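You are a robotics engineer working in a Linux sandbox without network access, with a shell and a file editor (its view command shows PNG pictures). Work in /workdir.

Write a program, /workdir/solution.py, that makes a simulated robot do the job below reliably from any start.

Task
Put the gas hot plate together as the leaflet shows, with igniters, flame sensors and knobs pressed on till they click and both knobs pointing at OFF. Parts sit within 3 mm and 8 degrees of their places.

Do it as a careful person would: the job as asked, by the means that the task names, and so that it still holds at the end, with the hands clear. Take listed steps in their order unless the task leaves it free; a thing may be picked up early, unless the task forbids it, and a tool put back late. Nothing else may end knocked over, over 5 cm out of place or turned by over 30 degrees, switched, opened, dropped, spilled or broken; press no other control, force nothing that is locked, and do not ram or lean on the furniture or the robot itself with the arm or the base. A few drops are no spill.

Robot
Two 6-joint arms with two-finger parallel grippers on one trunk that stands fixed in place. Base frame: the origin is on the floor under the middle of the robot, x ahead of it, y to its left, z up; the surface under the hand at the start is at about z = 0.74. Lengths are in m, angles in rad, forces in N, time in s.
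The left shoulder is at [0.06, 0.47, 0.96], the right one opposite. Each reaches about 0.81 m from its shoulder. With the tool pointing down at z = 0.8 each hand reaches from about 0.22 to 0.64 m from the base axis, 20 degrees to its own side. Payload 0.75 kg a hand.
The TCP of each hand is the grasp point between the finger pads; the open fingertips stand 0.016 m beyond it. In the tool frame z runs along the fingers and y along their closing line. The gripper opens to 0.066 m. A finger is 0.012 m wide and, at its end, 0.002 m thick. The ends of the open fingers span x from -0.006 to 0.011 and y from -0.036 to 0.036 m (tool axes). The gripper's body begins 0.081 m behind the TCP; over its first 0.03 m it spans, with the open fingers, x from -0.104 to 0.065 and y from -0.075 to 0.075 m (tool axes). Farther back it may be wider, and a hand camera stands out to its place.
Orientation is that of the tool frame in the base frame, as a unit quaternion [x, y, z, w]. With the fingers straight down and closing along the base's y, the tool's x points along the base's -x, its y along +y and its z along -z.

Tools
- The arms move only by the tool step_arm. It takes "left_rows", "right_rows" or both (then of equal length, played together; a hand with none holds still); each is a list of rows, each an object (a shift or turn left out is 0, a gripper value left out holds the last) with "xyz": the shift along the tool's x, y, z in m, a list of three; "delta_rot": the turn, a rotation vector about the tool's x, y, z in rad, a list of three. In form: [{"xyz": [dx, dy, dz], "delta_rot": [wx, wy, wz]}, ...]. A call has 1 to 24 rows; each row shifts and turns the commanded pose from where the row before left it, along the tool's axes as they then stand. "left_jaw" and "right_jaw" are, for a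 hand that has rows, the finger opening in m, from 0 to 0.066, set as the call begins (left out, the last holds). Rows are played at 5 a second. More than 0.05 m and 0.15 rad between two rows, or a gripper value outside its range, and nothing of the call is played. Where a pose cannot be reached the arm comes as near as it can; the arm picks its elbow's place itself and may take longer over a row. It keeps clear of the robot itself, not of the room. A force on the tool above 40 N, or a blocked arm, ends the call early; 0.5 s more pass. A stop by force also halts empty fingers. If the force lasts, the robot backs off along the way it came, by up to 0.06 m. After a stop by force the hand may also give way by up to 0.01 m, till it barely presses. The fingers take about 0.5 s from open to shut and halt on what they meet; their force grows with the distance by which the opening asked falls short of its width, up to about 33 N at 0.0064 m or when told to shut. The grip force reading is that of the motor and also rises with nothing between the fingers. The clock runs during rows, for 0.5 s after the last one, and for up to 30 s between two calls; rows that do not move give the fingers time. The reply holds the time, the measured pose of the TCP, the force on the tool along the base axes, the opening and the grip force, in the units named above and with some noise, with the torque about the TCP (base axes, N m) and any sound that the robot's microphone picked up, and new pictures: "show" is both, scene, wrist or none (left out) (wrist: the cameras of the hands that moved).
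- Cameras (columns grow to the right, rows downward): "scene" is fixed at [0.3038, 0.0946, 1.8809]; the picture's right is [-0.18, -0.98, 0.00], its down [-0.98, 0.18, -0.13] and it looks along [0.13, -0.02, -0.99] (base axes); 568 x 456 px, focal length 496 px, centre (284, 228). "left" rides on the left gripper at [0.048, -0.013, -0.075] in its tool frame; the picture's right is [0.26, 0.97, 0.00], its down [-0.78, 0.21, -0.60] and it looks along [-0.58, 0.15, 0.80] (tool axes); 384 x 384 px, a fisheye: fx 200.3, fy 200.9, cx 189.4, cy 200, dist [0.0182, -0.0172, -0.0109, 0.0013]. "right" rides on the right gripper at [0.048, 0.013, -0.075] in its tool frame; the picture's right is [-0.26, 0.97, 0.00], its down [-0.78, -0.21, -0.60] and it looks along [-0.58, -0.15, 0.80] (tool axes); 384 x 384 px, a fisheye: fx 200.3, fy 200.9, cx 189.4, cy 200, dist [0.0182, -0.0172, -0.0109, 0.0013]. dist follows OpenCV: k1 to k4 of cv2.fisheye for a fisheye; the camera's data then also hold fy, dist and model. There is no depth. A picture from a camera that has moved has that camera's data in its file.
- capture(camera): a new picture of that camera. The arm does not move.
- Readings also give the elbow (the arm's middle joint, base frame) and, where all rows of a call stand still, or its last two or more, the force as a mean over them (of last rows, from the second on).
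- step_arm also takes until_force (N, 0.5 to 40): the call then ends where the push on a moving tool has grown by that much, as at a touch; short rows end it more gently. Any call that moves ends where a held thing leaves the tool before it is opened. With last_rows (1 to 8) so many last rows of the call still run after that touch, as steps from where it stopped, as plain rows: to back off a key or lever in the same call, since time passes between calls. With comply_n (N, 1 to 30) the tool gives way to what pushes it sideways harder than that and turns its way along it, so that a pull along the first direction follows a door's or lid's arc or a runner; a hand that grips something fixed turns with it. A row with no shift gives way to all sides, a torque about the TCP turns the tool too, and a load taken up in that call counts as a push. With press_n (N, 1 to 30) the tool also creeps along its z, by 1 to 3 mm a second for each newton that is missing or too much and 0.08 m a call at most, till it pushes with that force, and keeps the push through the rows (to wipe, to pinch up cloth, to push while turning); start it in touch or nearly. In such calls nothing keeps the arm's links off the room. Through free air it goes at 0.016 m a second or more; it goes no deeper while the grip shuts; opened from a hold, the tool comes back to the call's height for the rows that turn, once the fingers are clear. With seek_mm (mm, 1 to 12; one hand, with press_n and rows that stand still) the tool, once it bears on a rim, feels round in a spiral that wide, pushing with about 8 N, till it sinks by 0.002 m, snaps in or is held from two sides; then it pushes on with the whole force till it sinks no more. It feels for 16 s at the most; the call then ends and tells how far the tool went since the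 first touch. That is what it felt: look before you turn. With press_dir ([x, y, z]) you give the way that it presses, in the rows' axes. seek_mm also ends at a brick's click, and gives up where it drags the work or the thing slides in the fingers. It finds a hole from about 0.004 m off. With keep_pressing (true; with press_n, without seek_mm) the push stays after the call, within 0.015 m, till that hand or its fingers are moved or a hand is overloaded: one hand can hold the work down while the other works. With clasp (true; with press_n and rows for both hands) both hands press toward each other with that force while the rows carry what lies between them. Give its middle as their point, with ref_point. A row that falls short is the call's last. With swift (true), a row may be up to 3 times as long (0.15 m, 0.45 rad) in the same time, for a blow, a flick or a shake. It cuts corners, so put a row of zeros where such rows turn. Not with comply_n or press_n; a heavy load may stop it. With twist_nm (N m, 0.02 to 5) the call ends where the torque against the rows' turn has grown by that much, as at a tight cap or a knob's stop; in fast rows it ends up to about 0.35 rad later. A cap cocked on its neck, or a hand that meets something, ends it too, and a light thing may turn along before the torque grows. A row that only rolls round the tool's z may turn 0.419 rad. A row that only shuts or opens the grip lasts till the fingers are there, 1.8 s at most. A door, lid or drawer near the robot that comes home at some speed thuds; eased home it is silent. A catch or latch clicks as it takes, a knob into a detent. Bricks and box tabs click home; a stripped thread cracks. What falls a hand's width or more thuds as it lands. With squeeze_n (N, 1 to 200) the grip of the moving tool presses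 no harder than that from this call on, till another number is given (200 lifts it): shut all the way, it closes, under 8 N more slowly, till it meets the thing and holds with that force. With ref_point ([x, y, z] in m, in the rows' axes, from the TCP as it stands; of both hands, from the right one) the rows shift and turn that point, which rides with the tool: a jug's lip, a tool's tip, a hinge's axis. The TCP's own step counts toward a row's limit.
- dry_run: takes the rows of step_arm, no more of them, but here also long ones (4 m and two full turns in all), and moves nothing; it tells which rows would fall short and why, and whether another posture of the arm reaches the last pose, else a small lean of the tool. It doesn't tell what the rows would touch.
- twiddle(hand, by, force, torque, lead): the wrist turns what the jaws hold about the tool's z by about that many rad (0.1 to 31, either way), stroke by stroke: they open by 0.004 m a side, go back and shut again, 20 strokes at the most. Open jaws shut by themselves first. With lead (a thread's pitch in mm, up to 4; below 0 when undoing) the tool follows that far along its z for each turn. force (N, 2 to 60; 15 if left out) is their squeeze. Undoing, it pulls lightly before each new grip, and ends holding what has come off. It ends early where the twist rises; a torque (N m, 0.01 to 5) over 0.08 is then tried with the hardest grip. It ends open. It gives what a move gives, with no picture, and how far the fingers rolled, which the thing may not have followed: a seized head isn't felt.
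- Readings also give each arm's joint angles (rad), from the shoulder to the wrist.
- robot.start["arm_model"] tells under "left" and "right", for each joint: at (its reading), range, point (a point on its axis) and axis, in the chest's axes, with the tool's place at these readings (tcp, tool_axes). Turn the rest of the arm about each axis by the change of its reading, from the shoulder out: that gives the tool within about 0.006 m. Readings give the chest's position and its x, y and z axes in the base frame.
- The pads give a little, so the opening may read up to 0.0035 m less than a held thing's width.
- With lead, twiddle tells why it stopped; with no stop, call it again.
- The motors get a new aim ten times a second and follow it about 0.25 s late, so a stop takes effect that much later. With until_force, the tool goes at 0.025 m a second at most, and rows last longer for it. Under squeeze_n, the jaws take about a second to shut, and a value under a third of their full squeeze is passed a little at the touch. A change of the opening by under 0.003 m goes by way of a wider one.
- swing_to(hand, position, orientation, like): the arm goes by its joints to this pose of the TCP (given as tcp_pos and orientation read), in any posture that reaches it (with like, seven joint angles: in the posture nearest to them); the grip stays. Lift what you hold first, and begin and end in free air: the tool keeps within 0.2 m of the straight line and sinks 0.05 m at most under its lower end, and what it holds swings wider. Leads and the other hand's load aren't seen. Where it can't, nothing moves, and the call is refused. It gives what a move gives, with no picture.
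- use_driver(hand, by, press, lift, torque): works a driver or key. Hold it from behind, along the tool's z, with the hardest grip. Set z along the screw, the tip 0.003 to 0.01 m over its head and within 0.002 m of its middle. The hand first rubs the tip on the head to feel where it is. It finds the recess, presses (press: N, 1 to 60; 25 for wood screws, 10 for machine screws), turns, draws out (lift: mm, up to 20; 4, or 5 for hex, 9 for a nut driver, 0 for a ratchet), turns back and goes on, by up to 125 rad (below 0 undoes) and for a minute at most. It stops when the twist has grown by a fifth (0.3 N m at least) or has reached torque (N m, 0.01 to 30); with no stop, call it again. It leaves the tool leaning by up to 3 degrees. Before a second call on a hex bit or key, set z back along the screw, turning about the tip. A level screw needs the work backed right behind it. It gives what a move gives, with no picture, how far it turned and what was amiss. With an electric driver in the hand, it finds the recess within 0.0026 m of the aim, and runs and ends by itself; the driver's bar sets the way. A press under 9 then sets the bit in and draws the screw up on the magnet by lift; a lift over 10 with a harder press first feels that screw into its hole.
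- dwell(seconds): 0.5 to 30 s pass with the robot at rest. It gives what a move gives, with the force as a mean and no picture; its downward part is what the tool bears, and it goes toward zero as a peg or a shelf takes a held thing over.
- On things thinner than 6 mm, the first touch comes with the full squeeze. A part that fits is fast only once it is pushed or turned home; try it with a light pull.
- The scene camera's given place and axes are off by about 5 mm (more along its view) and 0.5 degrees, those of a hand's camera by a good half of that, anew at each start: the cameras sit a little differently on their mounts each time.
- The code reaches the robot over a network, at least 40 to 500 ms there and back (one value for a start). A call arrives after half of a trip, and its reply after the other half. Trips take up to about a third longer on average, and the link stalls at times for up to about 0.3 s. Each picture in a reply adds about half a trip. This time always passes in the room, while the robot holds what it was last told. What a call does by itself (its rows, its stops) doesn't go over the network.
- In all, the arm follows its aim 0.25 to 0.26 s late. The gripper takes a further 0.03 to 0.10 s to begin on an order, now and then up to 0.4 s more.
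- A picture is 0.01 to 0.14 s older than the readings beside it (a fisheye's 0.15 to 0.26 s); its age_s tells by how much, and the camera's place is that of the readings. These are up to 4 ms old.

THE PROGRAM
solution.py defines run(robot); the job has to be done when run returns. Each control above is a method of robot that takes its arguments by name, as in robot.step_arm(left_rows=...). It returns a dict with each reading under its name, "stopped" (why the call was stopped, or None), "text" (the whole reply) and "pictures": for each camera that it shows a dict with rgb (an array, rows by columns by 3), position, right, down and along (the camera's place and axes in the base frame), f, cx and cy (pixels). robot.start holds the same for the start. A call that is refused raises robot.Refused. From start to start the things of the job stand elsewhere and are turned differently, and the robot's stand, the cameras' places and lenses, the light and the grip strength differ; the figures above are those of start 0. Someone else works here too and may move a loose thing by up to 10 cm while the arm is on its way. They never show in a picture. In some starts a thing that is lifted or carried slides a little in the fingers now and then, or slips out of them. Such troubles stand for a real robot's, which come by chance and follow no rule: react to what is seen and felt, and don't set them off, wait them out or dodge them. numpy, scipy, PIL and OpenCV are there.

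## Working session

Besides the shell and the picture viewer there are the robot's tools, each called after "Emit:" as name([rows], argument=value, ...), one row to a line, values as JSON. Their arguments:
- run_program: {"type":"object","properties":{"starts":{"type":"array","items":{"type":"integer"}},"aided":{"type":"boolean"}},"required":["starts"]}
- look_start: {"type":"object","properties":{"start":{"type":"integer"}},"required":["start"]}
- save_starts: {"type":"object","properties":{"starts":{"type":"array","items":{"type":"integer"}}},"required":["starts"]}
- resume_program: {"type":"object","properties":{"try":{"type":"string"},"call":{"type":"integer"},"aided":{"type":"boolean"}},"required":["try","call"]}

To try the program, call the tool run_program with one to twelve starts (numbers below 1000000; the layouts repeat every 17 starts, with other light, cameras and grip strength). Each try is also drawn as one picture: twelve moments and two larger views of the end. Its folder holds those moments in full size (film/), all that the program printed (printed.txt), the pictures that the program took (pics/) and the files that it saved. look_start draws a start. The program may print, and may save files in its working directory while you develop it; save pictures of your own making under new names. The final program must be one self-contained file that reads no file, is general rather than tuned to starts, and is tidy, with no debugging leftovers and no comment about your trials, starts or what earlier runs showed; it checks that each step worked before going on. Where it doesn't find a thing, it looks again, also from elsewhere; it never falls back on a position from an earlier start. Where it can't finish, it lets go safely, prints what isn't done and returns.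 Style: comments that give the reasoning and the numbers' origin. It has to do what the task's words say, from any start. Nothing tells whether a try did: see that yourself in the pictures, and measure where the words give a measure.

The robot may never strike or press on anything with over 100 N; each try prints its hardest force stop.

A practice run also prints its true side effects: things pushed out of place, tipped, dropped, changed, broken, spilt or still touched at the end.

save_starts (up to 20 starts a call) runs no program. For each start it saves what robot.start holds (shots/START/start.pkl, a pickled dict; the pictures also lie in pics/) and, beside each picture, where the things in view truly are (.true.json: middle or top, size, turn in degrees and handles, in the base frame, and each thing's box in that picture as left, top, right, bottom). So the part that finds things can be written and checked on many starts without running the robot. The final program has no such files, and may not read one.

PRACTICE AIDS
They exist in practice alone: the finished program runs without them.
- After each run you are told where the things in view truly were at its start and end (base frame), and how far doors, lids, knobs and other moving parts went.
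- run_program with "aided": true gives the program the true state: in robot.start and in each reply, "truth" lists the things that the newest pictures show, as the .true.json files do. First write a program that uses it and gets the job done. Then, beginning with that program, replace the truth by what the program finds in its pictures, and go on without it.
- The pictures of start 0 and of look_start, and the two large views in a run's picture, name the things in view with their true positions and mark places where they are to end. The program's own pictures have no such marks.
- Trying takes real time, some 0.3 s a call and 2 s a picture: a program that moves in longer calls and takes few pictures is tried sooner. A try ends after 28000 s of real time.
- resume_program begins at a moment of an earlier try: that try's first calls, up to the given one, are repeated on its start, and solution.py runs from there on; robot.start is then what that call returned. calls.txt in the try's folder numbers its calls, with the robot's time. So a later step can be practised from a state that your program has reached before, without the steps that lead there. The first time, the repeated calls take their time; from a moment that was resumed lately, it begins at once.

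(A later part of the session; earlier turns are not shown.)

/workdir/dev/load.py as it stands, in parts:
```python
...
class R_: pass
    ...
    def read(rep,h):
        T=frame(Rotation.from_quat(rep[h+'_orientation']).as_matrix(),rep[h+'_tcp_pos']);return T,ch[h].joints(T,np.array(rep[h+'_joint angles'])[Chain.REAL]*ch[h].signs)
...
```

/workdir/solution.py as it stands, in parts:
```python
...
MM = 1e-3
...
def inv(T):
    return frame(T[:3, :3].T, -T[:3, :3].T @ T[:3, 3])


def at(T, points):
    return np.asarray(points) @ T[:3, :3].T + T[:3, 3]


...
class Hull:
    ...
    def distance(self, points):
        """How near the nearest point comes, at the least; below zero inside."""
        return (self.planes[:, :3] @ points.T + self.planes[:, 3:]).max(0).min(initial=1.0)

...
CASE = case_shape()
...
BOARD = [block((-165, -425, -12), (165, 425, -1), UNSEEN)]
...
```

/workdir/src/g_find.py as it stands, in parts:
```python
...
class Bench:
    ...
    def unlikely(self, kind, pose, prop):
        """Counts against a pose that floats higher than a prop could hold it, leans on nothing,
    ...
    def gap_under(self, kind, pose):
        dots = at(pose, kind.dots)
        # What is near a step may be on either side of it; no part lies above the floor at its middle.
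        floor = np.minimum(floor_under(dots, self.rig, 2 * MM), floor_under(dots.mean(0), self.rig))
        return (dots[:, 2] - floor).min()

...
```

```bash
cd /workdir; cat src/f_rig.py src/g_find.py
```

```text
# ---------------------------------------------------------------- calibration

class Rig:
    """A Kalman filter for the arms' and cameras' errors and the places of case and board.

    Every picture is fitted to the outlines of the case, the mat and the fingers. Fixed joint
    zeros, base pose, camera mount and sag then explain the readings to about 1 mm; what is
    left goes into a shift of the hand that fades as the arm moves on.
    """

    ARMS = {'left': slice(0, 26), 'right': slice(26, 52)}
    SCENE, CASE, BOARD = slice(52, 58), slice(58, 61), slice(61, 64)
    REST = np.array([0.8 * MM] * 3 + [0.17 * DEG] * 3)

    def __init__(self, robot):
        self.robot, self.state = robot, np.zeros(64)
        # The task gives 2 to 6 degrees for the hands and 5 mm and 0.5 degrees for the cameras.
        arm = np.r_[[0.02] * 3, [0.045] * 3, [0.005] * 3, [0.008] * 3, [0.0035] * 3, [0.004] * 3,
                    0.03, 0.03, self.REST]
        self.cov = np.diag(np.r_[arm, arm, 0.005, 0.005, 0.015, [0.009] * 3, np.ones(6)] ** 2)
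        self.arms = {side: Arm(robot, side, self.state[part]) for side, part in self.ARMS.items()}

    def reset(self, thing, place):
        """Starts afresh from a rough place: twice the pitch of the search that gave it."""
        self.state[thing] = place
        self.cov[thing, :] = self.cov[:, thing] = 0
        self.cov[thing, thing] = np.diag([8 * MM, 8 * MM, 2 * DEG]) ** 2

    @property
    def case(self):
        x, y, yaw = self.state[self.CASE]
        return frame(rot(Z * yaw), (x, y, CASE_Z))

    @property
    def board(self):
        x, y, yaw = self.state[self.BOARD]
        return frame(rot(Z * yaw), (x, y, BOARD_Z))

    def camera(self, view):
        if view.hand is None:
            return moved(view.read, self.state[self.SCENE])
        return view.hand.pose_at(view.q) @ view.hand.mount

    def observe(self, view, shape, place, others=(), least=0.45, pixels=25):
        """Fits a shape that stands at place(). Tells whether the fit is good, and then learns from it."""
        view.pose, guess = self.camera(view), place()
        slopes = np.zeros((6, len(self.state)))
        for i, value in enumerate(self.state.copy()):
            self.state[i] += 1e-6
            change = view.pose @ inv(self.camera(view)) @ place() @ inv(guess)
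            self.state[i] = value
            slopes[:, i] = between(view.pose, change @ view.pose) / 1e-6
        cov = slopes @ self.cov @ slopes.T + spread(0.02, 0.01)
        fit = Fit([view], shape, guess, cov, others, pos(view.pose))
        if fit.doubt() > 1.5:
            fit.search()
        fit.settle((3, 2, 1.5))
        if fit.quality < least or fit.support < pixels:
            return False
        gain = self.cov @ slopes.T @ np.linalg.inv(cov)
        self.state += gain @ fit.offset()
        self.cov -= gain @ (cov - np.linalg.inv(fit.information)) @ gain.T
        view.pose = self.camera(view)
        return True

    def view(self, arm):
        """The arm's newest picture, at the camera pose that the filter expects."""
        view = View(arm.reply['pictures'][arm.side])
        view.hand, view.q, view.jaw = arm, arm.q, arm.jaw
        rest = slice(self.ARMS[arm.side].stop - 6, self.ARMS[arm.side].stop)
        kept, arm.seen_at = 0.9 * np.exp(-norm(arm.q - arm.seen_at) / 0.8), arm.q
        self.state[rest] *= kept
        self.cov[rest] *= kept
        self.cov[:, rest] *= kept
        self.cov[rest, rest] += np.diag(self.REST ** 2) * (1 - kept ** 2)
        view.pose = self.camera(view)
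        return view

    def mask_fingers(self, view):
        mask, t = np.zeros(view.clear.shape, np.uint8), np.linspace(0, 1, 7)[:, None, None, None]
        for solid in fingers(view.jaw):
            chords = (solid.corners[:, None] * t + solid.corners * (1 - t)).reshape(-1, 3)
            uv = view.pixels(at(inv(view.hand.mount), chords))
            cv2.fillConvexPoly(mask, cv2.convexHull(np.rint(uv).astype(np.int32)), 1)
        view.clear &= cv2.dilate(mask, np.ones((5, 5), np.uint8)) == 0
        view.clear[368:] = False    # the gripper's body


# ---------------------------------------------------------------- finding things

def grid(low, high, pitch, z=0.0):
    x, y = np.meshgrid(np.arange(low[0], high[0], pitch), np.arange(low[1], high[1], pitch), indexing='ij')
    return np.dstack([x, y, np.full_like(x, z)])


def log_colours(view, points):
    """In logarithms, differences between places don't depend on exposure or colour cast."""
    uv = view.project(points)
    return np.log(sample(view.rgb.astype(np.float32), uv) + 8), view.shows(uv)


def beyond(points, pose, half):
    """How far points lie outside a rectangle, seen from above; below zero inside."""
    return (np.abs(at(inv(pose), points)[..., :2]) - half).max(-1)


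def floor_under(points, rig, inset=0.0):
    return np.select([beyond(points, rig.case, CASE_HALF) < -inset, beyond(points, rig.board, BOARD_HALF) < -inset],
                     [CASE_Z, BOARD_Z], TABLE_Z)


def find_rectangle(view, z, half, tone, around, reach):
    """x, y and yaw at which a rectangle's inside has most more of a tone than its outside."""
    pitch = 4 * MM
    points = grid(around - 0.7, around + 0.7, pitch, z)
    image, seen = log_colours(view, points)
    image = image @ TONES[tone]
    image = np.clip(image, *np.percentile(image[seen], (50, 96)))
    image = (image - image.min()) * seen
    near = np.abs(points[..., :2] - around).max(-1) < reach
    offsets, best = grid([-0.48] * 2, [0.481] * 2, pitch), (-np.inf,)
    for yaw in np.arange(-30, 31, 2) * DEG:
        outside = beyond(offsets, turn(Z * yaw), half)
        inner, outer = (-0.03 < outside) & (outside < 0), (0 < outside) & (outside < 0.03)
        score = np.where(near, cv2.filter2D(image, -1, inner / inner.sum() - outer / outer.sum()), -1)
        best = max(best, (score.max(), *points.reshape(-1, 3)[score.argmax(), :2], yaw))
    return np.array(best[1:])


# Brightness, red over green and green over blue, as logarithms of the ratio to the mat's.
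# Each tone has a mean and a deviation on these axes, sampled from pictures of the parts.
COLOUR_AXES = np.array([[1 / 3, 1, 0], [1 / 3, -1, 1], [1 / 3, 0, -1]], np.float32)
COLOURS = {ANY: ((0.2, 0.24, -0.11), (2, 0.12, 0.15)), DARK: ((-0.6, 0.25, -0.12), (0.6, 0.1, 0.12)),
           LIGHT: ((0.65, 0.21, -0.1), (0.35, 0.1, 0.12)), BRASS: ((-0.1, 0.42, 0.68), (0.8, 0.2, 0.35)),
           COPPER: ((-0.35, 0.52, 0.25), (0.5, 0.2, 0.25))}


class Overview:
    """Views blended into one picture from above, in colours relative to the mat's.
    The loose parts that are known already are left out."""

    PITCH = 2 * MM

    def __init__(self, bench, views, height):
        rig = bench.rig
        known = np.vstack([np.zeros(3)] + [at(part.pose, part.kind.dots) for part in bench.parts if part.seat is None])
        self.points = at(rig.board, grid((-0.25, -0.60), (0.32, 0.50), self.PITCH))
        floor = floor_under(self.points, rig)
        self.points[..., 2] = np.where(floor == CASE_Z, CASE_Z + 0.012, BOARD_Z) + height
        total, self.weight = np.zeros(self.points.shape, np.float32), np.full(floor.shape, 1e-6, np.float32)
        for view in map(copy.copy, views):
            covered = np.zeros(view.clear.shape, np.uint8)
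            uv = view.project(known)
            covered[tuple(np.rint(uv[view.shows(uv)]).astype(int).T[::-1])] = 1
            view.clear = view.clear & (cv2.dilate(covered, np.ones((5, 5) if view.hand else (3, 3), np.uint8)) == 0)
            colours, seen = log_colours(view, self.points)
            seen[seen] = unhidden(self.points[seen], pos(view.pose), [(CASE[:2], rig.case)])
            mat = seen & (floor == BOARD_Z)
            if mat.sum() > 500:
                # Near, steep views count most; each fades out toward its borders.
                sight = pos(view.pose) - self.points
                sharpness = view.focal[0] * MM * sight[..., 2] / (sight * sight).sum(-1)
                fade = cv2.distanceTransform(seen.astype(np.uint8), cv2.DIST_L2, 3).clip(0, 8) / 8
                weight = (fade ** 2 * sharpness ** 3 * (1 if view.hand else 0.1)).astype(np.float32)
                total += (colours - np.median(colours[mat], 0)) * weight[..., None]
                self.weight += weight
        nearest = ndimage.distance_transform_edt(self.weight < 1e-3, return_distances=False, return_indices=True)
        self.image = (total / self.weight[..., None])[tuple(nearest)]

    def score(self, kind):
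        """How well a round patch of the kind's colour stands out on nearly all sides."""
        body, *around = (radius * MM / self.PITCH for radius in kind.radii)
        image = cv2.GaussianBlur(self.image, (0, 0), 0.7) @ COLOUR_AXES
        mean, deviation = COLOURS[kind.tone]
        likely = np.exp(-0.5 * (((image - mean) / deviation) ** 2).sum(-1)) * (self.weight > 1e-3)
        steps = []
        for angle in evenly(16):
            def slid(picture, radius):
                way = np.c_[np.eye(2), radius * np.array([np.cos(angle), np.sin(angle)])]
                return cv2.warpAffine(picture.astype(np.float32), way, picture.shape[1::-1])
            own = slid(image, body)
            step = np.min([np.linalg.norm(own - slid(image, radius), axis=-1) for radius in around], 0)
            steps.append(slid(likely, body) * step / (step + 0.2))
        return np.sort(steps, 0)[2:9].mean(0)


def is_bare_head(kind, fit):
    """Whether a supposed cap is a head, which has nearly the same outline. The logarithm
    of green over blue is about 0.1 on a cap and 0.85 on brass."""
    top = at(fit.pose, kind.dots[None, kind.dots[:, 2] > kind.height - MM])
    tints = np.vstack([colours[seen] for colours, seen in (log_colours(view, top) for view in fit.views)])
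    return kind in CAPS and len(tints) > 0 and np.median(tints @ COLOUR_AXES[:, 2]) > 0.5


class Part:
    def __init__(self, kind, pose):
        self.kind, self.pose, self.seat, self.clicked = kind, pose, None, False
        self.faint = False    # whether it has been set down where it hardly shows
        # How far off its seat it may seem: the task's 3 mm, less what a fit errs. Only a grate
        # can lie flat and be that far off, since it has the ring's play on top of its own.
        self.leeway = (1.9 if kind is GRATE else 2.3) * MM

    @property
    def middle(self):
        return at(self.pose, self.kind.middle)


class Bench:
    """What lies where."""

    def __init__(self, rig):
        self.rig, self.parts = rig, []
        self.mishaps = []      # the arms and holds that have failed with the present part
        self.dismissed = []    # the parts that weren't where they were thought to be

    def loose(self, kind):
        return [part for part in self.parts if part.kind is kind and part.seat is None]

    def on_case(self, part):
        return beyond(part.middle, self.rig.case, CASE_HALF) < 0

    def seated(self, seat):
        return next((part for part in self.parts if part.seat is seat), None)

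    def dismiss(self, part):
        self.parts.remove(part)
        self.dismissed.append(part)

    def letdowns(self, kind, pose):
        """How often a part of the kind was sought in vain at this place."""
        return sum(part.kind is kind and apart(part.middle, at(pose, kind.middle)) < 0.012 for part in self.dismissed)

    def follow_case(self):
        for part in self.parts:
            if part.seat is not None:
                part.pose = self.rig.case @ part.seat

    def near(self, point, reach, but=None):
        """The things that may hide something around a point."""
        things = [(CASE if beyond(point, self.rig.case, CASE_HALF) < 0 else CASE[:2], self.rig.case)]
        if beyond(point, self.rig.board, BOARD_HALF) > 0:
            things.append((BOARD, self.rig.board))
        return things + [(part.kind.shape, part.pose) for part in self.parts
                         if part is not but and norm(part.middle - point) < reach + part.kind.radius]

    def dots(self, but=None):
        """Points on the case and on the parts."""
        return np.vstack([at(self.rig.case, CASE_DOTS)]
                         + [at(part.pose, part.kind.dots) for part in self.parts if part is not but])

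    def unlikely(self, kind, pose, prop):
        """Counts against a pose that floats higher than a prop could hold it, leans on nothing,
        or sticks in board or case by more than a fit errs."""
        dots, gap = at(pose, kind.dots), self.gap_under(kind, pose)
        depth = max(-solid.distance(at(inv(place), dots))
                    for solid, place in ((BOARD[0], self.rig.board), (CASE[1], self.rig.case)))
        raised = dots[(dots - at(pose, kind.middle))[:, :2] @ pose[:2, 2] <= 0]
        lifted = (raised[:, 2] - floor_under(raised, self.rig, -3 * MM)).min() - gap - prop
        return (0.5 * ((gap - np.clip(gap, 0, prop)) / (1.5 * MM)) ** 2 + 3 * max(0, depth / MM - 1) ** 2
                + max(0, lifted / MM - 1) ** 2)

    def gap_under(self, kind, pose):
        dots = at(pose, kind.dots)
        # What is near a step may be on either side of it; no part lies above the floor at its middle.
        floor = np.minimum(floor_under(dots, self.rig, 2 * MM), floor_under(dots.mean(0), self.rig))
        return (dots[:, 2] - floor).min()

    def lowered(self, kind, axes, point):
        pose = frame(axes, point) @ shift(-kind.middle)
        return shift(-Z * self.gap_under(kind, pose)) @ pose

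    def spot(self, kind, views, point, but=None):
        """The best fit near a point, among all the ways in which the kind can lie."""
        views = [view for view in views if view.shows(view.project(point))]
        views = sorted(views, key=lambda view: norm(pos(view.pose) - point) / view.focal[0])[:3]
        if not views:
            return Fit(views, kind.shape, shift(point), np.eye(6))
        others, finalists, dots = self.near(point, kind.radius + 0.03, but), [], self.dots(but)
        # A part that has fallen may lie on whatever stands here.
        under = dots[apart(dots, point) < kind.radius, 2] - floor_under(point, self.rig)
        for lean, prop in itertools.product(kind.leans, {0.0, under[under > 2 * MM].max(initial=0)}):
            # On its foot or on its side a part lies level; over an edge its slant is open.
            level = not (prop or 0 < lean < 1)
            cov = spread((5, 5, 1.5), (1, 1, 10)) if level else spread((5, 5, 3 + prop / MM / 3), (9, 9, 10))
            fits = []
            for toward, yaw in itertools.product(evenly(12 if lean > 1 else 6 if lean else 1), kind.yaws):
                pose = self.lowered(kind, rot(rot(Z * toward) @ Y * lean) @ rot(Z * yaw), point)
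                pose = shift(Z * prop / 2) @ pose
                fits.append(Fit(views[:2], kind.shape, pose, cov, others, at(pose, kind.middle)).search(128, 4))
            fits = sorted(fits, key=lambda fit: -fit.merit)[:3]
            if but and (prop and not lean or abs(lean_of(but.pose) - lean) < kind.leans[1] / 2):
                fits.append(Fit(views, kind.shape, but.pose, spread(2, 4), others, but.middle))
            for fit in fits:
                fit.views = views
                fit.search().settle()
            if lean > 1:
                # A lying pin looks much the same end for end.
                pose = max(fits, key=lambda fit: fit.merit).pose
                pose = about(np.r_[0, 0, 0, Z * np.pi], at(pose, 0.77 * kind.middle)) @ pose
                fits.append(Fit(views, kind.shape, pose, cov / 4, others, at(pose, kind.middle)).search().settle())
            for fit in fits:
                fit.merit -= self.unlikely(kind, fit.pose, prop) + 3 * (lean > 0) + 3 * (prop > 0)
            finalists += fits
        # One that slips out over its seat is guided onto it.
        for place in [self.rig.case @ seat for seat in kind.seats if not self.seated(seat)]:
            if apart(pos(place), point) < 0.015:
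                finalists.append(Fit(views, kind.shape, place, spread((2.5, 2.5, 1), 2), others).search().settle())
        best = max(finalists, key=lambda fit: fit.merit)
        best.quality *= not is_bare_head(kind, best)
        return best

    def missing(self, kind):
        return len(kind.seats) - sum(part.kind is kind for part in self.parts)

    def candidates(self, kind, score, points, views):
        """Fits the kind where its colour stands out most, till enough fits are beyond doubt."""
        peaks = (score == ndimage.maximum_filter(score, 11)) & (score > max(0.1, 0.4 * score.max()))
        sure = 0
        for count, i in enumerate(np.argsort(-score[peaks])[:10]):
            if sure >= self.missing(kind) and count > self.missing(kind) + (kind.radius < 0.03):
                return
            fit = self.spot(kind, views, points[peaks][i])
            # A few edge points fit anywhere, and from afar a pin has few; so colour counts too.
            share = fit.quality * fit.support / (fit.support + 10) - 0.15 * self.letdowns(kind, fit.pose)
            sure += share > (0.6 if 0.01 < kind.radius < 0.03 else 0.45)
            yield share + score[peaks][i], kind, fit

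    def find(self, views, around=None):
        """Looks for the missing parts, everywhere or only for clear ones around a point.
        Large ones go first, as they hide others; those that look alike compete for places."""
        for lot in ((*HEADS, GRATE, RING), (*CAPS, KNOB), (IGNITER, SENSOR)):
            lot, finds = [kind for kind in lot if self.missing(kind)], []
            if not lot:
                continue
            overviews = [Overview(self, views, height * MM) for height in (-4, 8, 20)]
            points = overviews[1].points
            if around is None:
                usual = (beyond(points, self.rig.board, BOARD_HALF) < 0.05) & (points[..., 2] < CASE_Z)
                odds = np.where(usual & self.free(points), 1, 0.7)
            else:
                odds = np.clip(1 - (apart(points, around) / 0.2) ** 2, 0, 1)
            # The rounded edge of the case shines like an igniter.
            odds[np.abs(beyond(points, self.rig.case, CASE_HALF) + 0.006) < 0.006] *= 0.3
            for kind in lot:
                score = np.max([overview.score(kind) for overview in overviews], 0) * odds * self.free(points, kind)
                finds += self.candidates(kind, score, points, views)
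            for _, kind, fit in sorted(finds, key=lambda find: -find[0]):
                least = 0.28 if around is None else kind.chance + 0.1 * self.letdowns(kind, fit.pose)
                clear = fit.quality > least and fit.support > 12
                if clear and self.missing(kind) and self.free(at(fit.pose, kind.middle), kind):
                    self.parts.append(Part(kind, fit.pose))

    def free(self, points, kind=None, but=None):
        """Which places are on the table and not taken by a known part. A part of a given kind
        may have fallen into a hollow one, or onto one of another colour."""
        x, y, _ = np.moveaxis(at(inv(self.rig.board), points), -1, 0)
        free = (x > TABLE_FRONT) & (x < LEAFLET_FOOT) & (y < TABLE_LEFT)
        for part in self.parts:
            alike = kind in (None, part.kind) or part.kind.tone == kind.tone and GRATE not in (kind, part.kind)
            if alike and part is not but:
                # From afar, a pin also fits up to a centimetre beside its true place.
                free &= apart(points, part.middle) > max(part.kind.radius, 0.012)
        return free
```

```bash
cd /workdir; cat src/h_plan.py
```

```text
# ---------------------------------------------------------------- planning

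def way_out(tool):
    """Upward, as far as the open fingers allow: square to their closing line."""
    return unit(Z - tool[:3, 1] * tool[2, 1])


def squared_up(kind, pose):
    """A round part's frame may be turned at will; this one makes its y level, if it leans."""
    if not kind.round:
        return pose
    ahead = pose[:3, :3].T @ (-Z if lean_of(pose) > 10 * DEG else X)
    return pose @ turn(Z * np.arctan2(ahead[1], ahead[0]))


class Planner:
    """Chooses arm, hold and place for moving one part. Costs are infinite for what can't be."""

    # The joints' ends with a margin, an elbow that stays bent and a wrist that never lines up
    # with the forearm: there the rows would swing the arm round.
    LOW = np.array([-1.8, -1.2, 0.55, -2.3, 0.27, -2.92])
    HIGH = np.array([1.8, 1.18, 2.65, 2.3, 2.08, 2.92])

    def __init__(self, bench, part):
        self.bench, self.part, self.rig = bench, part, bench.rig
        self.dots, self.own_dots = bench.dots(but=part), part.kind.dots

    def strain(self, arm, tool):
        """The cost of the joints' posture at a pose, on the way out of it and high above it."""
        q, costs = None, []
        for offset in (0 * Z, way_out(tool) * HOVER, Z * max(0.05, 0.92 - tool[2, 3])):
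            q = arm.joints_for(shift(offset) @ tool, q)
            room = np.minimum(q - self.LOW, self.HIGH - q)
            if room.min() < 0:
                return np.inf
            costs.append(((1 - room / 0.3).clip(0) ** 2).sum() + 0.15 * q[3] ** 2 + 0.05 * q[5] ** 2)
        return 2 * np.mean(costs)

    def gaps(self, tool, jaw, dots):
        """How near the wedges, and the rest of the hand, come to anything."""
        solids, local = fingers(jaw) + BODY, at(inv(tool), dots)
        for group, own in zip((solids[:2], solids[2:]), hand_dots(jaw)):
            near = local[((local > own.min(0) - 0.02) & (local < own.max(0) + 0.02)).all(1)]
            gap = min(solid.distance(near) for solid in group)
            for bulk, pose in ((CASE_BULK, self.rig.case), (BOARD_BULK, self.rig.board), (ROOM_BULK, EYE)):
                placed = at(inv(pose) @ tool, own)
                gap = min(gap, *(solid.distance(placed) for solid in bulk))
            yield gap

    def crowding(self, tool, jaw, pose):
        """The cost of the open hand at a part with this pose, and on its way out."""
        dots = np.vstack([self.dots, at(pose, self.own_dots)])
        dots = dots[np.linalg.norm(dots - pos(tool), axis=1) < 0.2]
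        worst = 0.0
        for out in (0, 0.012, 0.03):
            tips, rest = self.gaps(shift(way_out(tool) * out) @ tool, jaw, dots)
            if tips < 0.5 * MM or rest < 2 * MM:
                return np.inf
            worst = max(worst, 3 * max(0, 1 - tips / 0.005) ** 2 + 4 * max(0, 1 - rest / 0.018) ** 2)
        return worst

    def reach(self, arm, hold, jaw, pose, bound=np.inf):
        """Cost and tool pose for the best of the part's turns; hold is the tool in its frame."""
        tools = [pose @ each @ hold for each in self.part.kind.turns]
        # With the closing line level, the fingers meet the part together.
        strains = [self.strain(arm, tool) + 3 * tool[2, 1] ** 2 for tool in tools]
        best = np.inf, None
        for i in np.argsort(strains):
            if strains[i] >= min(best[0], bound):
                break
            cost = strains[i] + self.crowding(tools[i], jaw, pose)
            if cost < best[0]:
                best = cost, tools[i]
        return best

    def grasps(self, pose):
        """All ways to take the part at a pose, the cheapest first."""
        pose, grasps = squared_up(self.part.kind, pose), []
        for arm, hold in itertools.product(self.rig.arms.values(), self.part.kind.holds):
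            cost, tool = self.reach(arm, hold.pose, hold.jaw, pose)
            if tool is not None:
                grasps.append(Move(cost + hold.cost + 2 * self.bench.mishaps.count((arm, hold)), arm, hold, tool))
        return sorted(grasps, key=lambda grasp: grasp.cost)

    def move(self, grasps, end, bound=np.inf):
        """The best of the grasps with which the part can be set down at a pose."""
        best = Move(bound)
        for grasp in grasps:
            if grasp.cost < best.cost:
                cost = self.reach(grasp.arm, grasp.hold.pose, grasp.hold.jaw, end, best.cost - grasp.cost)[0]
                if grasp.cost + cost < best.cost:
                    best = grasp._replace(cost=grasp.cost + cost)
        return best

    def spots(self, arm, distance=0.52):
        """Free, flat places, first those at a distance from the shoulder. At 0.52 m the arm can
        take a part with any forward tilt."""
        kind, rig = self.part.kind, self.rig
        points = at(rig.board, grid(-BOARD_HALF, BOARD_HALF, 0.01).reshape(-1, 3))
        points[:, 2] = floor_under(points, rig)
        standing = np.vstack([self.dots[self.dots[:, 2] > CASE_Z + MM], self.dots[len(CASE_DOTS):],
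                              at(rig.board, np.c_[PEGS, 0 * PEGS[:, 0]] * MM)])
        room = np.min([-beyond(points, rig.board, BOARD_HALF) - 0.01, np.abs(beyond(points, rig.case, CASE_HALF)),
                       KDTree(standing[:, :2]).query(points[:, :2])[0]], 0) - kind.radius
        cost = (np.abs(apart(points, arm.chain.shoulder) - distance) / 0.04
                + apart(points, self.part.middle) / 0.1 - np.minimum(room, 0.025) / 0.01)
        cost[(room < 0.008) | ~self.bench.free(points, but=self.part)] = np.inf
        while np.isfinite(cost.min()):
            point = points[cost.argmin()]
            cost[np.linalg.norm(points - point, axis=1) < 0.025] = np.inf
            yield frame(rot(Z * yaw_of(rig.case)), point)

    def onward(self, grasps, target):
        """The next move toward a target: straight there, or upright onto a spot for a better hold."""
        best = self.move(grasps, target)
        if best.cost > DETOUR and grasps:
            arm = min(self.rig.arms.values(), key=lambda arm: norm(pos(target) - arm.chain.shoulder))
            firsts = [self.move(grasps[:8], spot, best.cost - DETOUR / 2)._replace(spot=spot)
                      for spot in itertools.islice(self.spots(arm), 80)]
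            # Setting down costs half a detour; spots further down the list cost a little more.
            for _, first in sorted(enumerate(firsts), key=lambda pair: pair[1].cost + 0.05 * pair[0])[:4]:
                if first.arm:
                    cost = first.cost + DETOUR / 2 + self.move(self.grasps(first.spot), target).cost
                    if cost < best.cost:
                        best = first._replace(cost=cost)
        return best

    def route(self, seat):
        """The next move toward a seat. A part that no hold can stand up is first moved as it lies,
        nearer to the arm and turned, so that the hand can lean back over it."""
        target, grasps = self.rig.case @ seat, self.grasps(self.part.pose)
        best = self.onward(grasps, target)
        if grasps and not best.arm:
            arm, pose = grasps[0].arm, self.part.pose
            for spot, angle in itertools.product(itertools.islice(self.spots(arm, 0.4), 6), (0, 0.7, -0.7)):
                angle += arm.heading_to(pos(spot)) - np.arctan2(pose[1, 2], pose[0, 2])
                spot = self.bench.lowered(self.part.kind, rot(Z * angle) @ pose[:3, :3], pos(spot))
                first = self.move(grasps, spot)._replace(spot=spot)
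                if first.arm and self.onward(self.grasps(spot), target).arm:
                    return first
        return best

    def landing(self, arm, seat):
        """Where a held part is to go, and the tool's pose there. If it sits too badly in the
        fingers for its place, that is a free spot: upright if possible, else as it hangs."""
        grip, kind = arm.grip, self.part.kind
        self.own_dots = self.own_dots[:0]    # the fingers are round it already
        if seat is not None and grip.failures < Grip.TRIES:
            place = self.rig.case @ seat if grip.move.spot is None else grip.move.spot
            tool = self.reach(arm, inv(grip.pose), grip.move.hold.jaw, place)[1]
            if tool is not None:
                return grip.move.spot, tool
        spots = list(itertools.islice(self.spots(arm), 40))
        hanging = pointing(arm.heading_to(self.part.middle), 15 * DEG) @ grip.pose[:3, :3]
        spots += [self.bench.lowered(kind, hanging, pos(spot)) for spot in spots]
        # A part that has slid up past the fingertips can only be let go a little above the floor.
        for spot in [shift(Z * gap * MM) @ spot for gap in (0, 5, 12, 25) for spot in spots]:
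            tool = self.reach(arm, inv(grip.pose), grip.move.hold.jaw, spot)[1]
            if tool is not None:
                return spot, tool
        return None, None


Move = collections.namedtuple('Move', 'cost arm hold tool spot', defaults=[None] * 4)
HOVER = 0.045   # how far from a hold the hand stops for a first look
DETOUR = 8      # beyond this cost, setting the part down for a new hold is worth a thought


@functools.lru_cache(16)
def hand_dots(jaw):
    solids = fingers(jaw) + BODY
    return [np.vstack([solid.dots() for solid in group]) for group in (solids[:2], solids[2:])]
```

```bash
cd /workdir; cat src/i_job.py
```

```text
# ---------------------------------------------------------------- the job

REACH = 0.555      # from the shoulder, with the fingers down and the elbow still bent
LEEWAY = 2.7 * MM  # beyond this, a part is more likely than not outside the task's 3 mm


class Mishap(Exception):
    """A step didn't work; it can be tried again."""


def insist(worked, trouble):
    if not worked:
        raise Mishap(trouble)


def turned_like(kind, pose, like):
    """Of the poses that look the same as this one, the nearest to another."""
    own = inv(pose) @ like
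    angle = np.arctan2(own[1, 0] - own[0, 1], own[0, 0] + own[1, 1])
    return pose @ turn(Z * (angle if kind.round else angle - wrap(angle, 2 * np.pi / len(kind.turns))))


class Grip:
    """A part in the fingers. Its pose in the tool's frame is checked in every picture."""

    # The pads centre the part and square it to themselves; it can only slide and swing between them.
    FIRM, SLID = spread((0.8, 0.5, 0.8), (2.5, 2.5, 3)), spread((4, 0.7, 4), (3, 9, 3))
    TRIES = 3    # at its seat, before it is set down for a new hold

    def __init__(self, part, move, guess):
        self.part, self.move, self.guess, self.pose = part, move, guess, guess
        self.cov, self.views, self.failures = self.FIRM, [], 0

    def fit(self, views, guess, cov):
        # The many edge points of a large part err together, so the pads get more say.
        firm = min(1, 0.008 / self.part.kind.radius) ** 2
        return Fit(views, self.part.kind.shape, guess, cov * [1, firm, 1, firm, 1, 1], pivot=PAD)

    def watch(self, view, case):
        """Follows the part; case is the case's pose in the tool's frame."""
        view = copy.copy(view)
        view.pose, view.clear, view.blinds = view.hand.mount, view.lens, [(fingers(view.jaw), EYE), (CASE, case)]
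        same = self.fit([view], self.pose, self.FIRM).settle((3, 2, 1.5))
        slid = self.fit([view], self.pose, self.SLID).search().settle()
        # Where contrast is poor, a wrong pose can fit up to about half of the outline.
        if slid.quality > max(same.quality + 0.15, 0.5) and slid.merit > same.merit + 3:
            self.guess, self.pose, self.cov, self.views = self.pose, slid.pose, self.SLID, []
        self.views.append(view)
        fit = self.fit(self.views[-3:], self.guess, self.cov)
        fit.pose = self.pose
        self.pose = fit.settle((3, 2, 1.5)).pose


class Job:
    # Hand poses for the survey: x, y in the board's frame, roll and tilt. The rolls and the
    # spread of reach let the filter tell the joints' errors apart.
    SURVEY = ((0.02, 0.11, 0, 8), (-0.09, 0.02, 25, 5), (-0.11, 0.19, -25, 0),
              (-0.10, 0.38, -20, 0), (0.09, 0.39, -10, 0), (0.06, 0.25, 30, 6))

    def __init__(self, robot):
        self.robot, self.rig = robot, Rig(robot)
        self.bench, self.arm, self.surveys = Bench(self.rig), None, 0
        self.last_known = None    # the place of a part that has just gone missing

    # ---- moving about

    @staticmethod
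    def parking(arm):
        """Ahead of the arm's own shoulder, clear of the board and of the other arm's reach."""
        side = np.sign(arm.chain.shoulder[1])
        return frame(pointing(side * 0.35), arm.chain.shoulder * [1, 1, 0] + [0.21, side * 0.08, 1.03])

    def use(self, arm):
        """One arm works at a time; the other waits beside the table."""
        if self.arm not in (None, arm):
            self.arm.travel(self.parking(self.arm), 0.93)
        self.arm = arm
        if arm:
            arm.adrift = True    # rows are relative, and their errors add up to a centimetre in time
        return arm

    def level(self):
        """A height that clears everything on the table."""
        held = self.arm.grip and self.arm.grip.part
        return 0.015 + max([CASE_Z + 0.018] + [at(part.pose, part.kind.dots)[:, 2].max()
                                               for part in self.bench.parts if part is not held])

    def shoot(self, point, roll, tilt):
        """Takes a picture from a point, or from as near to it as the arm reaches in comfort."""
        arm = self.arm
        out = (point - arm.chain.shoulder) * [1, 1, 0]
        point = point - out * (1 - np.clip(norm(out), 0.25, REACH + 0.19 * np.sin(tilt)) / norm(out))
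        pose = frame(pointing(arm.heading_to(point) + roll, tilt), point)
        insist(arm.travel(pose, point[2] - 0.02, JAW_OPEN, rest=2, picture=True), 'the way to a view was blocked')
        return arm.reply

    # ---- looking

    def look(self):
        """Learns from the newest picture where the hand, its load and the case are."""
        arm, rig = self.arm, self.rig
        view = rig.view(arm)
        rig.mask_fingers(view)
        if arm.grip:
            insist(arm.holds, 'it left the fingers')
            arm.grip.watch(view, inv(arm.pose) @ rig.case)
            arm.grip.part.pose = arm.pose @ arm.grip.pose
        view.has_case = self.align(view)[0]
        return view

    def align(self, view):
        """Fits the case and the mat to a view, and tells which of them fit."""
        rig, parts = self.rig, [(part.kind.shape, part.pose) for part in self.bench.parts]
        case = rig.observe(view, CASE, lambda: rig.case, parts)
        mat = rig.observe(view, MAT, lambda: rig.board, [(CASE[:2], rig.case)] + parts)
        view.board = rig.board
        self.bench.follow_case()
        return case, mat

    def locate(self, view):
        """Seeks board and case anywhere in a picture. Tells whether their outlines bear it out."""
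        rig = self.rig
        if view.hand is None:    # a hand's camera shows too little of the board
            rig.reset(rig.BOARD, find_rectangle(view, BOARD_Z, BOARD_HALF, GREEN, np.array([0.5, 0]), 0.25))
        rig.reset(rig.CASE, find_rectangle(view, CASE_Z, CASE_HALF, LIGHT, pos(rig.board)[:2], 0.18))
        self.bench.follow_case()
        return all(self.align(view))

    def overlook(self):
        """The scene camera's view with both hands parked; none where an arm then hides the case."""
        self.use(None)
        rig, view = self.rig, View(self.robot.capture(camera='scene')['pictures']['scene'])
        before = rig.state.copy(), rig.cov.copy()
        if self.locate(view):
            return [view]
        rig.state[:], rig.cov[:] = before
        self.bench.follow_case()
        return []

    def survey(self):
        """Each hand pictures its half of the board. That calibrates it and shows the parts.
        A repeated survey looks from other places."""
        rig, views = self.rig, self.overlook()
        aside = rot(Z * 2.4 * self.surveys) @ X * 0.035 * (self.surveys > 0)
        self.surveys += 1
        for arm in rig.arms.values():
            self.use(arm)
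            side = np.sign(arm.chain.shoulder[1])
            replies = [self.shoot(at(rig.board, [x, side * y, 0.178]) + aside, side * roll * DEG, tilt * DEG)
                       for x, y, roll, tilt in self.SURVEY]
            # Where each pixel takes its brightest value, the dark fingers stand before a light ground.
            view = rig.view(arm)
            view.rgb = np.max([reply['pictures'][arm.side]['rgb'] for reply in replies], 0)
            seen = rig.observe(view, finger_marks(view.jaw), lambda: arm.pose, least=0.8 ** self.surveys)
            insist(seen, 'the fingers cannot be made out')
            for reply in replies:
                arm.note(reply)
                views.append(self.look())
            if not any(view.has_case for view in views[-len(replies):]):
                self.locate(views[1 - len(replies)])    # taken from in front of the board's middle
                raise Mishap('the case is not where it was')
        for view in views:
            view.pose = rig.board @ inv(view.board) @ view.pose
        self.bench.parts = [part for part in self.bench.parts if part.seat is not None]
        self.bench.find(views)

    def circle(self, point, count):
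        """Pictures of a point, from some sides."""
        for angle in evenly(count):
            way = rot(Z * (self.arm.heading_to(point) + angle)) @ X
            eye = np.r_[point[:2], BOARD_Z + 0.178] - 0.06 * way
            # Far out the hand leans forward; else a finger would hide the same patch in all pictures.
            self.shoot(eye, 0, np.clip((apart(eye, self.arm.chain.shoulder) - REACH) / 0.19, 0, 0.35))
            yield self.look()

    def judge(self, part, seat, views):
        """Fits a part near its seat. Tells whether it is there, and whether it sits right."""
        kind, place = part.kind, self.rig.case @ seat
        others = self.bench.near(part.middle, kind.radius + 0.03, part)
        cov = spread((2.5, 2.5, 0.4), (0.5, 0.5, 4))
        fit = Fit(views, kind.shape, place, cov, others).search().settle()
        if kind is KNOB:
            back = Fit(views, kind.shape, place @ turn(Z * np.pi), cov, others).search().settle()
            fit = back if back.merit > fit.merit + 3 else fit
        if not part.clicked:
            # A free fit is always a little better. For a part on a rim it is far better, and higher.
            free = Fit(views, kind.shape, part.pose, spread(4, 7), others, part.middle).search().settle()
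            fit = free if free.support > 1.25 * fit.support and free.pose[2, 3] > place[2, 3] - MM else fit
        part.pose = fit.pose
        miss = between(place, turned_like(kind, fit.pose, place))
        there = fit.quality > 0.3 and not is_bare_head(kind, fit)
        off = norm([*miss[:2], max(miss[2], 0)])    # it can't lie deeper than its seat
        # Of the task's 8 degrees, 3 are left for the fit's error.
        return there, (part.clicked or off < part.leeway) and norm(miss[3:]) < 5 * DEG

    def confirm(self, part, seat, views):
        """Makes sure that a part is on its seat; in doubt, from two more sides."""
        if not all(self.judge(part, seat, views)):
            there, right = self.judge(part, seat, views + list(self.circle(part.middle, 2)))
            # Each new try risks a slip, so it takes ever clearer evidence.
            part.seat, part.leeway = None, min(part.leeway + 0.3 * MM, LEEWAY)
            self.expect(part, there, 'it is not on its seat')
            insist(right, 'it does not sit right')
        part.seat, part.leeway = seat, LEEWAY

    # ---- taking and placing

    def pick(self, part, seat):
        """Looks at the part from above, then from close by, and pinches it."""
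        kind, bench, views = part.kind, self.bench, []
        faint, part.faint = part.faint, False
        for _ in range(4):
            move = Planner(bench, part).route(seat)
            self.expect(part, move.arm, 'no hold reaches it')
            arm, before = self.use(move.arm), part.pose
            bench.mishaps.append((arm, move.hold))
            hover = shift(way_out(move.tool) * HOVER) @ move.tool
            insist(arm.travel(hover, self.level(), move.hold.jaw, rest=2, picture=True), 'the way was blocked')
            views = [view for view in views if view.hand is arm] + [self.look()]
            fit = bench.spot(kind, views, part.middle, part)
            if faint and fit.quality < 0.6:
                break    # the pinch will tell whether it still stands where the hand left it
            change = between(before, turned_like(kind, fit.pose, before))
            same = norm(change[:3]) < 8 * MM and norm(change[3:]) < 8 * DEG
            # By chance a given pose fits up to 0.3 of the outline.
            clear = fit.quality > (0.3 if same else kind.chance)
            self.expect(part, clear and bench.free(at(fit.pose, kind.middle), kind, part), 'it is not where it was')
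            part.pose = turned_like(kind, fit.pose, before)
            if same:
                break
            bench.mishaps.pop()
        else:
            raise Mishap('its pose stays unclear')
        hold = inv(before) @ move.tool
        insist(arm.ease(shift(way_out(move.tool) * 0.016) @ part.pose @ hold, True), 'the hand was stopped')
        views.append(self.look())
        cov = spread((2, 2, 1), (0.5, 0.5, 3)) if lean_of(part.pose) < 3 * DEG else spread(2, 4)
        others = bench.near(part.middle, kind.radius + 0.03, part)
        fit = Fit(views[-2:], kind.shape, part.pose, cov, others, part.middle).search().settle()
        self.expect(part, fit.quality > 0.3 or faint, 'it has moved')
        part.pose = fit.pose if fit.quality > 0.3 else part.pose
        arm.ease(part.pose @ hold)
        miss = between(EYE, shift(-PAD) @ inv(arm.pose) @ part.pose @ hold @ shift(PAD))
        insist(norm(miss[:3]) < 4 * MM, 'the fingers met something')
        arm.play([STILL] * 3, 0)
        # The pads give and slant, so the opening reads up to 2.5 mm off a part's width.
        if not (arm.holds and abs(arm.jaw - move.hold.width) < 3 * MM):
            phantom = not arm.holds and len(bench.mishaps) > 1
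            arm.play([STILL] * 3, move.hold.jaw)
            self.expect(part, not phantom, 'there is nothing')
            raise Mishap('the fingers missed it')
        bench.mishaps.pop()
        part.clicked = False
        arm.grip = Grip(part, move, about(miss * [1, 0, 1, 0, 1, 0], PAD) @ inv(move.hold.pose))
        insist(arm.withdraw(0.025, picture=True), 'the lift was stopped')
        self.look()

    def expect(self, part, worked, trouble):
        """Where this fails, the part has to be found anew."""
        if not worked:
            self.bench.dismiss(part)
            self.last_known = part.middle
            raise Mishap(trouble)

    def put(self, seat):
        """Lines the held part up over its place by sight, lowers it and lets go."""
        arm, grip = self.arm, self.arm.grip
        part, kind = grip.part, grip.part.kind
        spot, tool = Planner(self.bench, part).landing(arm, seat)
        insist(tool is not None, 'there is no place for it')
        grip.failures += 1

        def place():
            return self.rig.case @ seat if spot is None else spot

        def goal(rise):
            return shift(Z * rise) @ place() @ chosen @ inv(grip.pose)

        def miss():
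            return pos(arm.pose @ grip.pose) - pos(place())

        chosen, rises = inv(place()) @ tool @ grip.pose, kind.rises if spot is None else [5 * MM]
        insist(arm.travel(goal(rises[0] + 0.02), self.level(), rest=2, picture=True), 'the way was cut short')
        if not self.look().has_case and spot is None and grip.failures == 1:
            self.overlook()
            self.use(arm)
            raise Mishap('the case is not where it was')
        for rise in rises:
            for _ in range(3):
                insist(arm.ease(goal(rise + 0.003), True), 'the hand was stopped')
                self.look()
                if norm(miss()[:2]) < 1.2 * MM:
                    break
        # A push bends the arm aside. That helps a part into a bore, but drags one that has play.
        arm.clicked = False
        insist(arm.ease(goal(MM)) if kind.wide else arm.land(goal(0)), 'the hand was stopped')
        if spot is None and kind.click:
            # A bore catches its pin from about 1.5 mm off. The snap begins within 3 mm of the seat.
            insist(arm.clicked or miss()[2] < 4 * MM or norm(miss()[:2]) < 2 * MM, 'it slid off the pin')
            for force in (10, 18):
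                if not arm.clicked and (force == 10 or np.abs(miss()).max() < 4 * MM):
                    arm.seek(force)
            # A press beside the pin swings the part in the fingers, so it has to be taken anew.
            grip.failures += Grip.TRIES
            insist(arm.clicked, 'it did not click')
        elif spot is None:
            if miss()[2] > 3 * MM and not kind.wide:
                arm.seek(6)
            insist(miss()[2] < 4.5 * MM, 'it caught on a rim')
        part.pose = arm.pose @ grip.pose
        self.release()
        part.clicked = kind.click and arm.clicked
        part.faint = spot is not None and kind.tone == LIGHT and self.bench.on_case(part)
        view = self.look()
        if spot is None:
            self.confirm(part, seat, [view])
            if kind.click and not part.clicked:
                part.seat = None
                raise Mishap('it popped off again')

    def release(self):
        """Opens only as far as for the pinch, so that the fingers miss the neighbours."""
        arm = self.arm
        jaw, arm.grip = arm.grip.move.hold.jaw, None
        arm.play([STILL] * 3, jaw)
        arm.withdraw(0.035, picture=True)

    def recover(self):
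        """Gets clear after a mishap, and notes where a lost part must have fallen."""
        arm = self.arm
        # A touch may have pushed the case.
        self.rig.cov[Rig.CASE, Rig.CASE] += np.diag([2 * MM, 2 * MM, 0.01]) ** 2
        if arm:
            arm.learned[:] = 0
            if arm.grip and not arm.holds:
                self.bench.parts.remove(arm.grip.part)
                self.last_known, arm.grip = at(arm.pose @ arm.grip.pose, arm.grip.part.kind.middle), None
            arm.withdraw(0.03)

    def advance(self, kind, seat):
        """Takes the next step toward having a part on its seat."""
        point, self.last_known = self.last_known, None
        if self.arm and self.arm.grip:
            self.put(seat)
        elif point is not None:
            self.bench.find(list(self.circle(point, 4)), point)
            if self.bench.missing(kind):
                self.survey()
        elif not self.bench.loose(kind):
            self.survey()
        else:
            # Of two like parts, each goes to the seat on its own side; one on the case goes first.
            side = self.rig.case[:3, 1] * seat[1, 3]
            self.pick(max(self.bench.loose(kind), key=lambda part: self.bench.on_case(part) + part.middle @ side), seat)

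    def attempt(self, name, step, *details):
        """A refused call, or a fit that has nothing to go on, counts as a mishap too."""
        try:
            step(*details)
        except (Mishap, self.robot.Refused, ValueError, cv2.error) as trouble:
            print(f'{name}: {trouble}')
            self.recover()

    def mount(self, kind, seat):
        """A part takes two steps, a detour two more and a loss three; 24 leave room for several."""
        self.bench.mishaps = []
        for _ in range(24):
            if not self.bench.seated(seat):
                self.attempt(kind.name, self.advance, kind, seat)
        return self.bench.seated(seat)

    def inspect(self):
        """A last look at the parts that lie on top, in case later work has moved one."""
        for side, arm in enumerate(self.rig.arms.values()):
            self.use(arm)
            views = list(self.circle(at(self.rig.case, pos(GRATE.seats[side]) * [0, 0.7, 0]), 2))
            for kind in (GRATE, KNOB):
                self.confirm(self.bench.seated(kind.seats[side]), kind.seats[side], views)

    def work(self):
        """Follows the leaflet, and stops at a part that won't go on: later ones would cover its seat."""
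        self.locate(View(self.robot.start['pictures']['scene']))
        for arm in self.rig.arms.values():
            arm.swing(arm.joints_for(self.parking(arm)))
        steps = [(kind, seat) for kind in LEAFLET_ORDER for seat in kind.seats]
        for _ in range(3):
            if not all(self.mount(kind, seat) for kind, seat in steps):
                break
            self.attempt('last look', self.inspect)
            if all(self.bench.seated(seat) for _, seat in steps):
                break
        for _ in range(3):
            if self.arm and self.arm.grip:
                self.attempt('setting down', self.put, None)
        self.use(None)
        left = [kind.name for kind, seat in steps if not self.bench.seated(seat)]
        print('Not on: ' + ', '.join(left) if left else 'The hot plate is put together.')


def run(robot):
    Job(robot).work()
```

```bash
cd /workdir; cp -r src /tmp/src_034x; python3 - <<'E'
import re
p='src/g_find.py'
s=open(p).read()
a=s.index('    def unlikely(self')
b=s.index('    def gap_under')
new='''    def unlikely(self, kind, pose, prop):
        """Counts against a pose that floats higher than a prop could hold it, or sticks in board
        or case by more than a fit errs."""
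        depth = max(-solid.distance(at(inv(place) @ pose, kind.dots))
                    for solid, place in ((BOARD[0], self.rig.board), (CASE[1], self.rig.case)))
        gap = self.gap_under(kind, pose)
        return 0.5 * ((gap - np.clip(gap, 0, prop)) / (1.5 * MM)) ** 2 + 3 * max(0, depth / MM - 1) ** 2

'''
open(p,'w').write(s[:a]+new+s[b:])
E
diff /tmp/src_032/g_find.py src/g_find.py; cat dev/mk.sh; cat dev/m0.py; dev/mk.sh dev/m0.py; tail -5 solution.py
```

```text
202c202
<             if but and prop and not lean:
---
>             if but and (prop and not lean or abs(lean_of(but.pose) - lean) < kind.leans[1] / 2):
#!/bin/bash
# dev build: loads the recorder from dev/, so it is never a self-contained solution
cd /workdir; cat src/[a-z]*_*.py > solution.py
for f in dev/rec.py "$@"; do echo "exec(open('/workdir/$f').read())" >> solution.py; done; python3 -m py_compile solution.py
def main(robot): Job(robot).work()

def run(robot):
    Job(robot).work()
exec(open('/workdir/dev/rec.py').read())
exec(open('/workdir/dev/m0.py').read())
```

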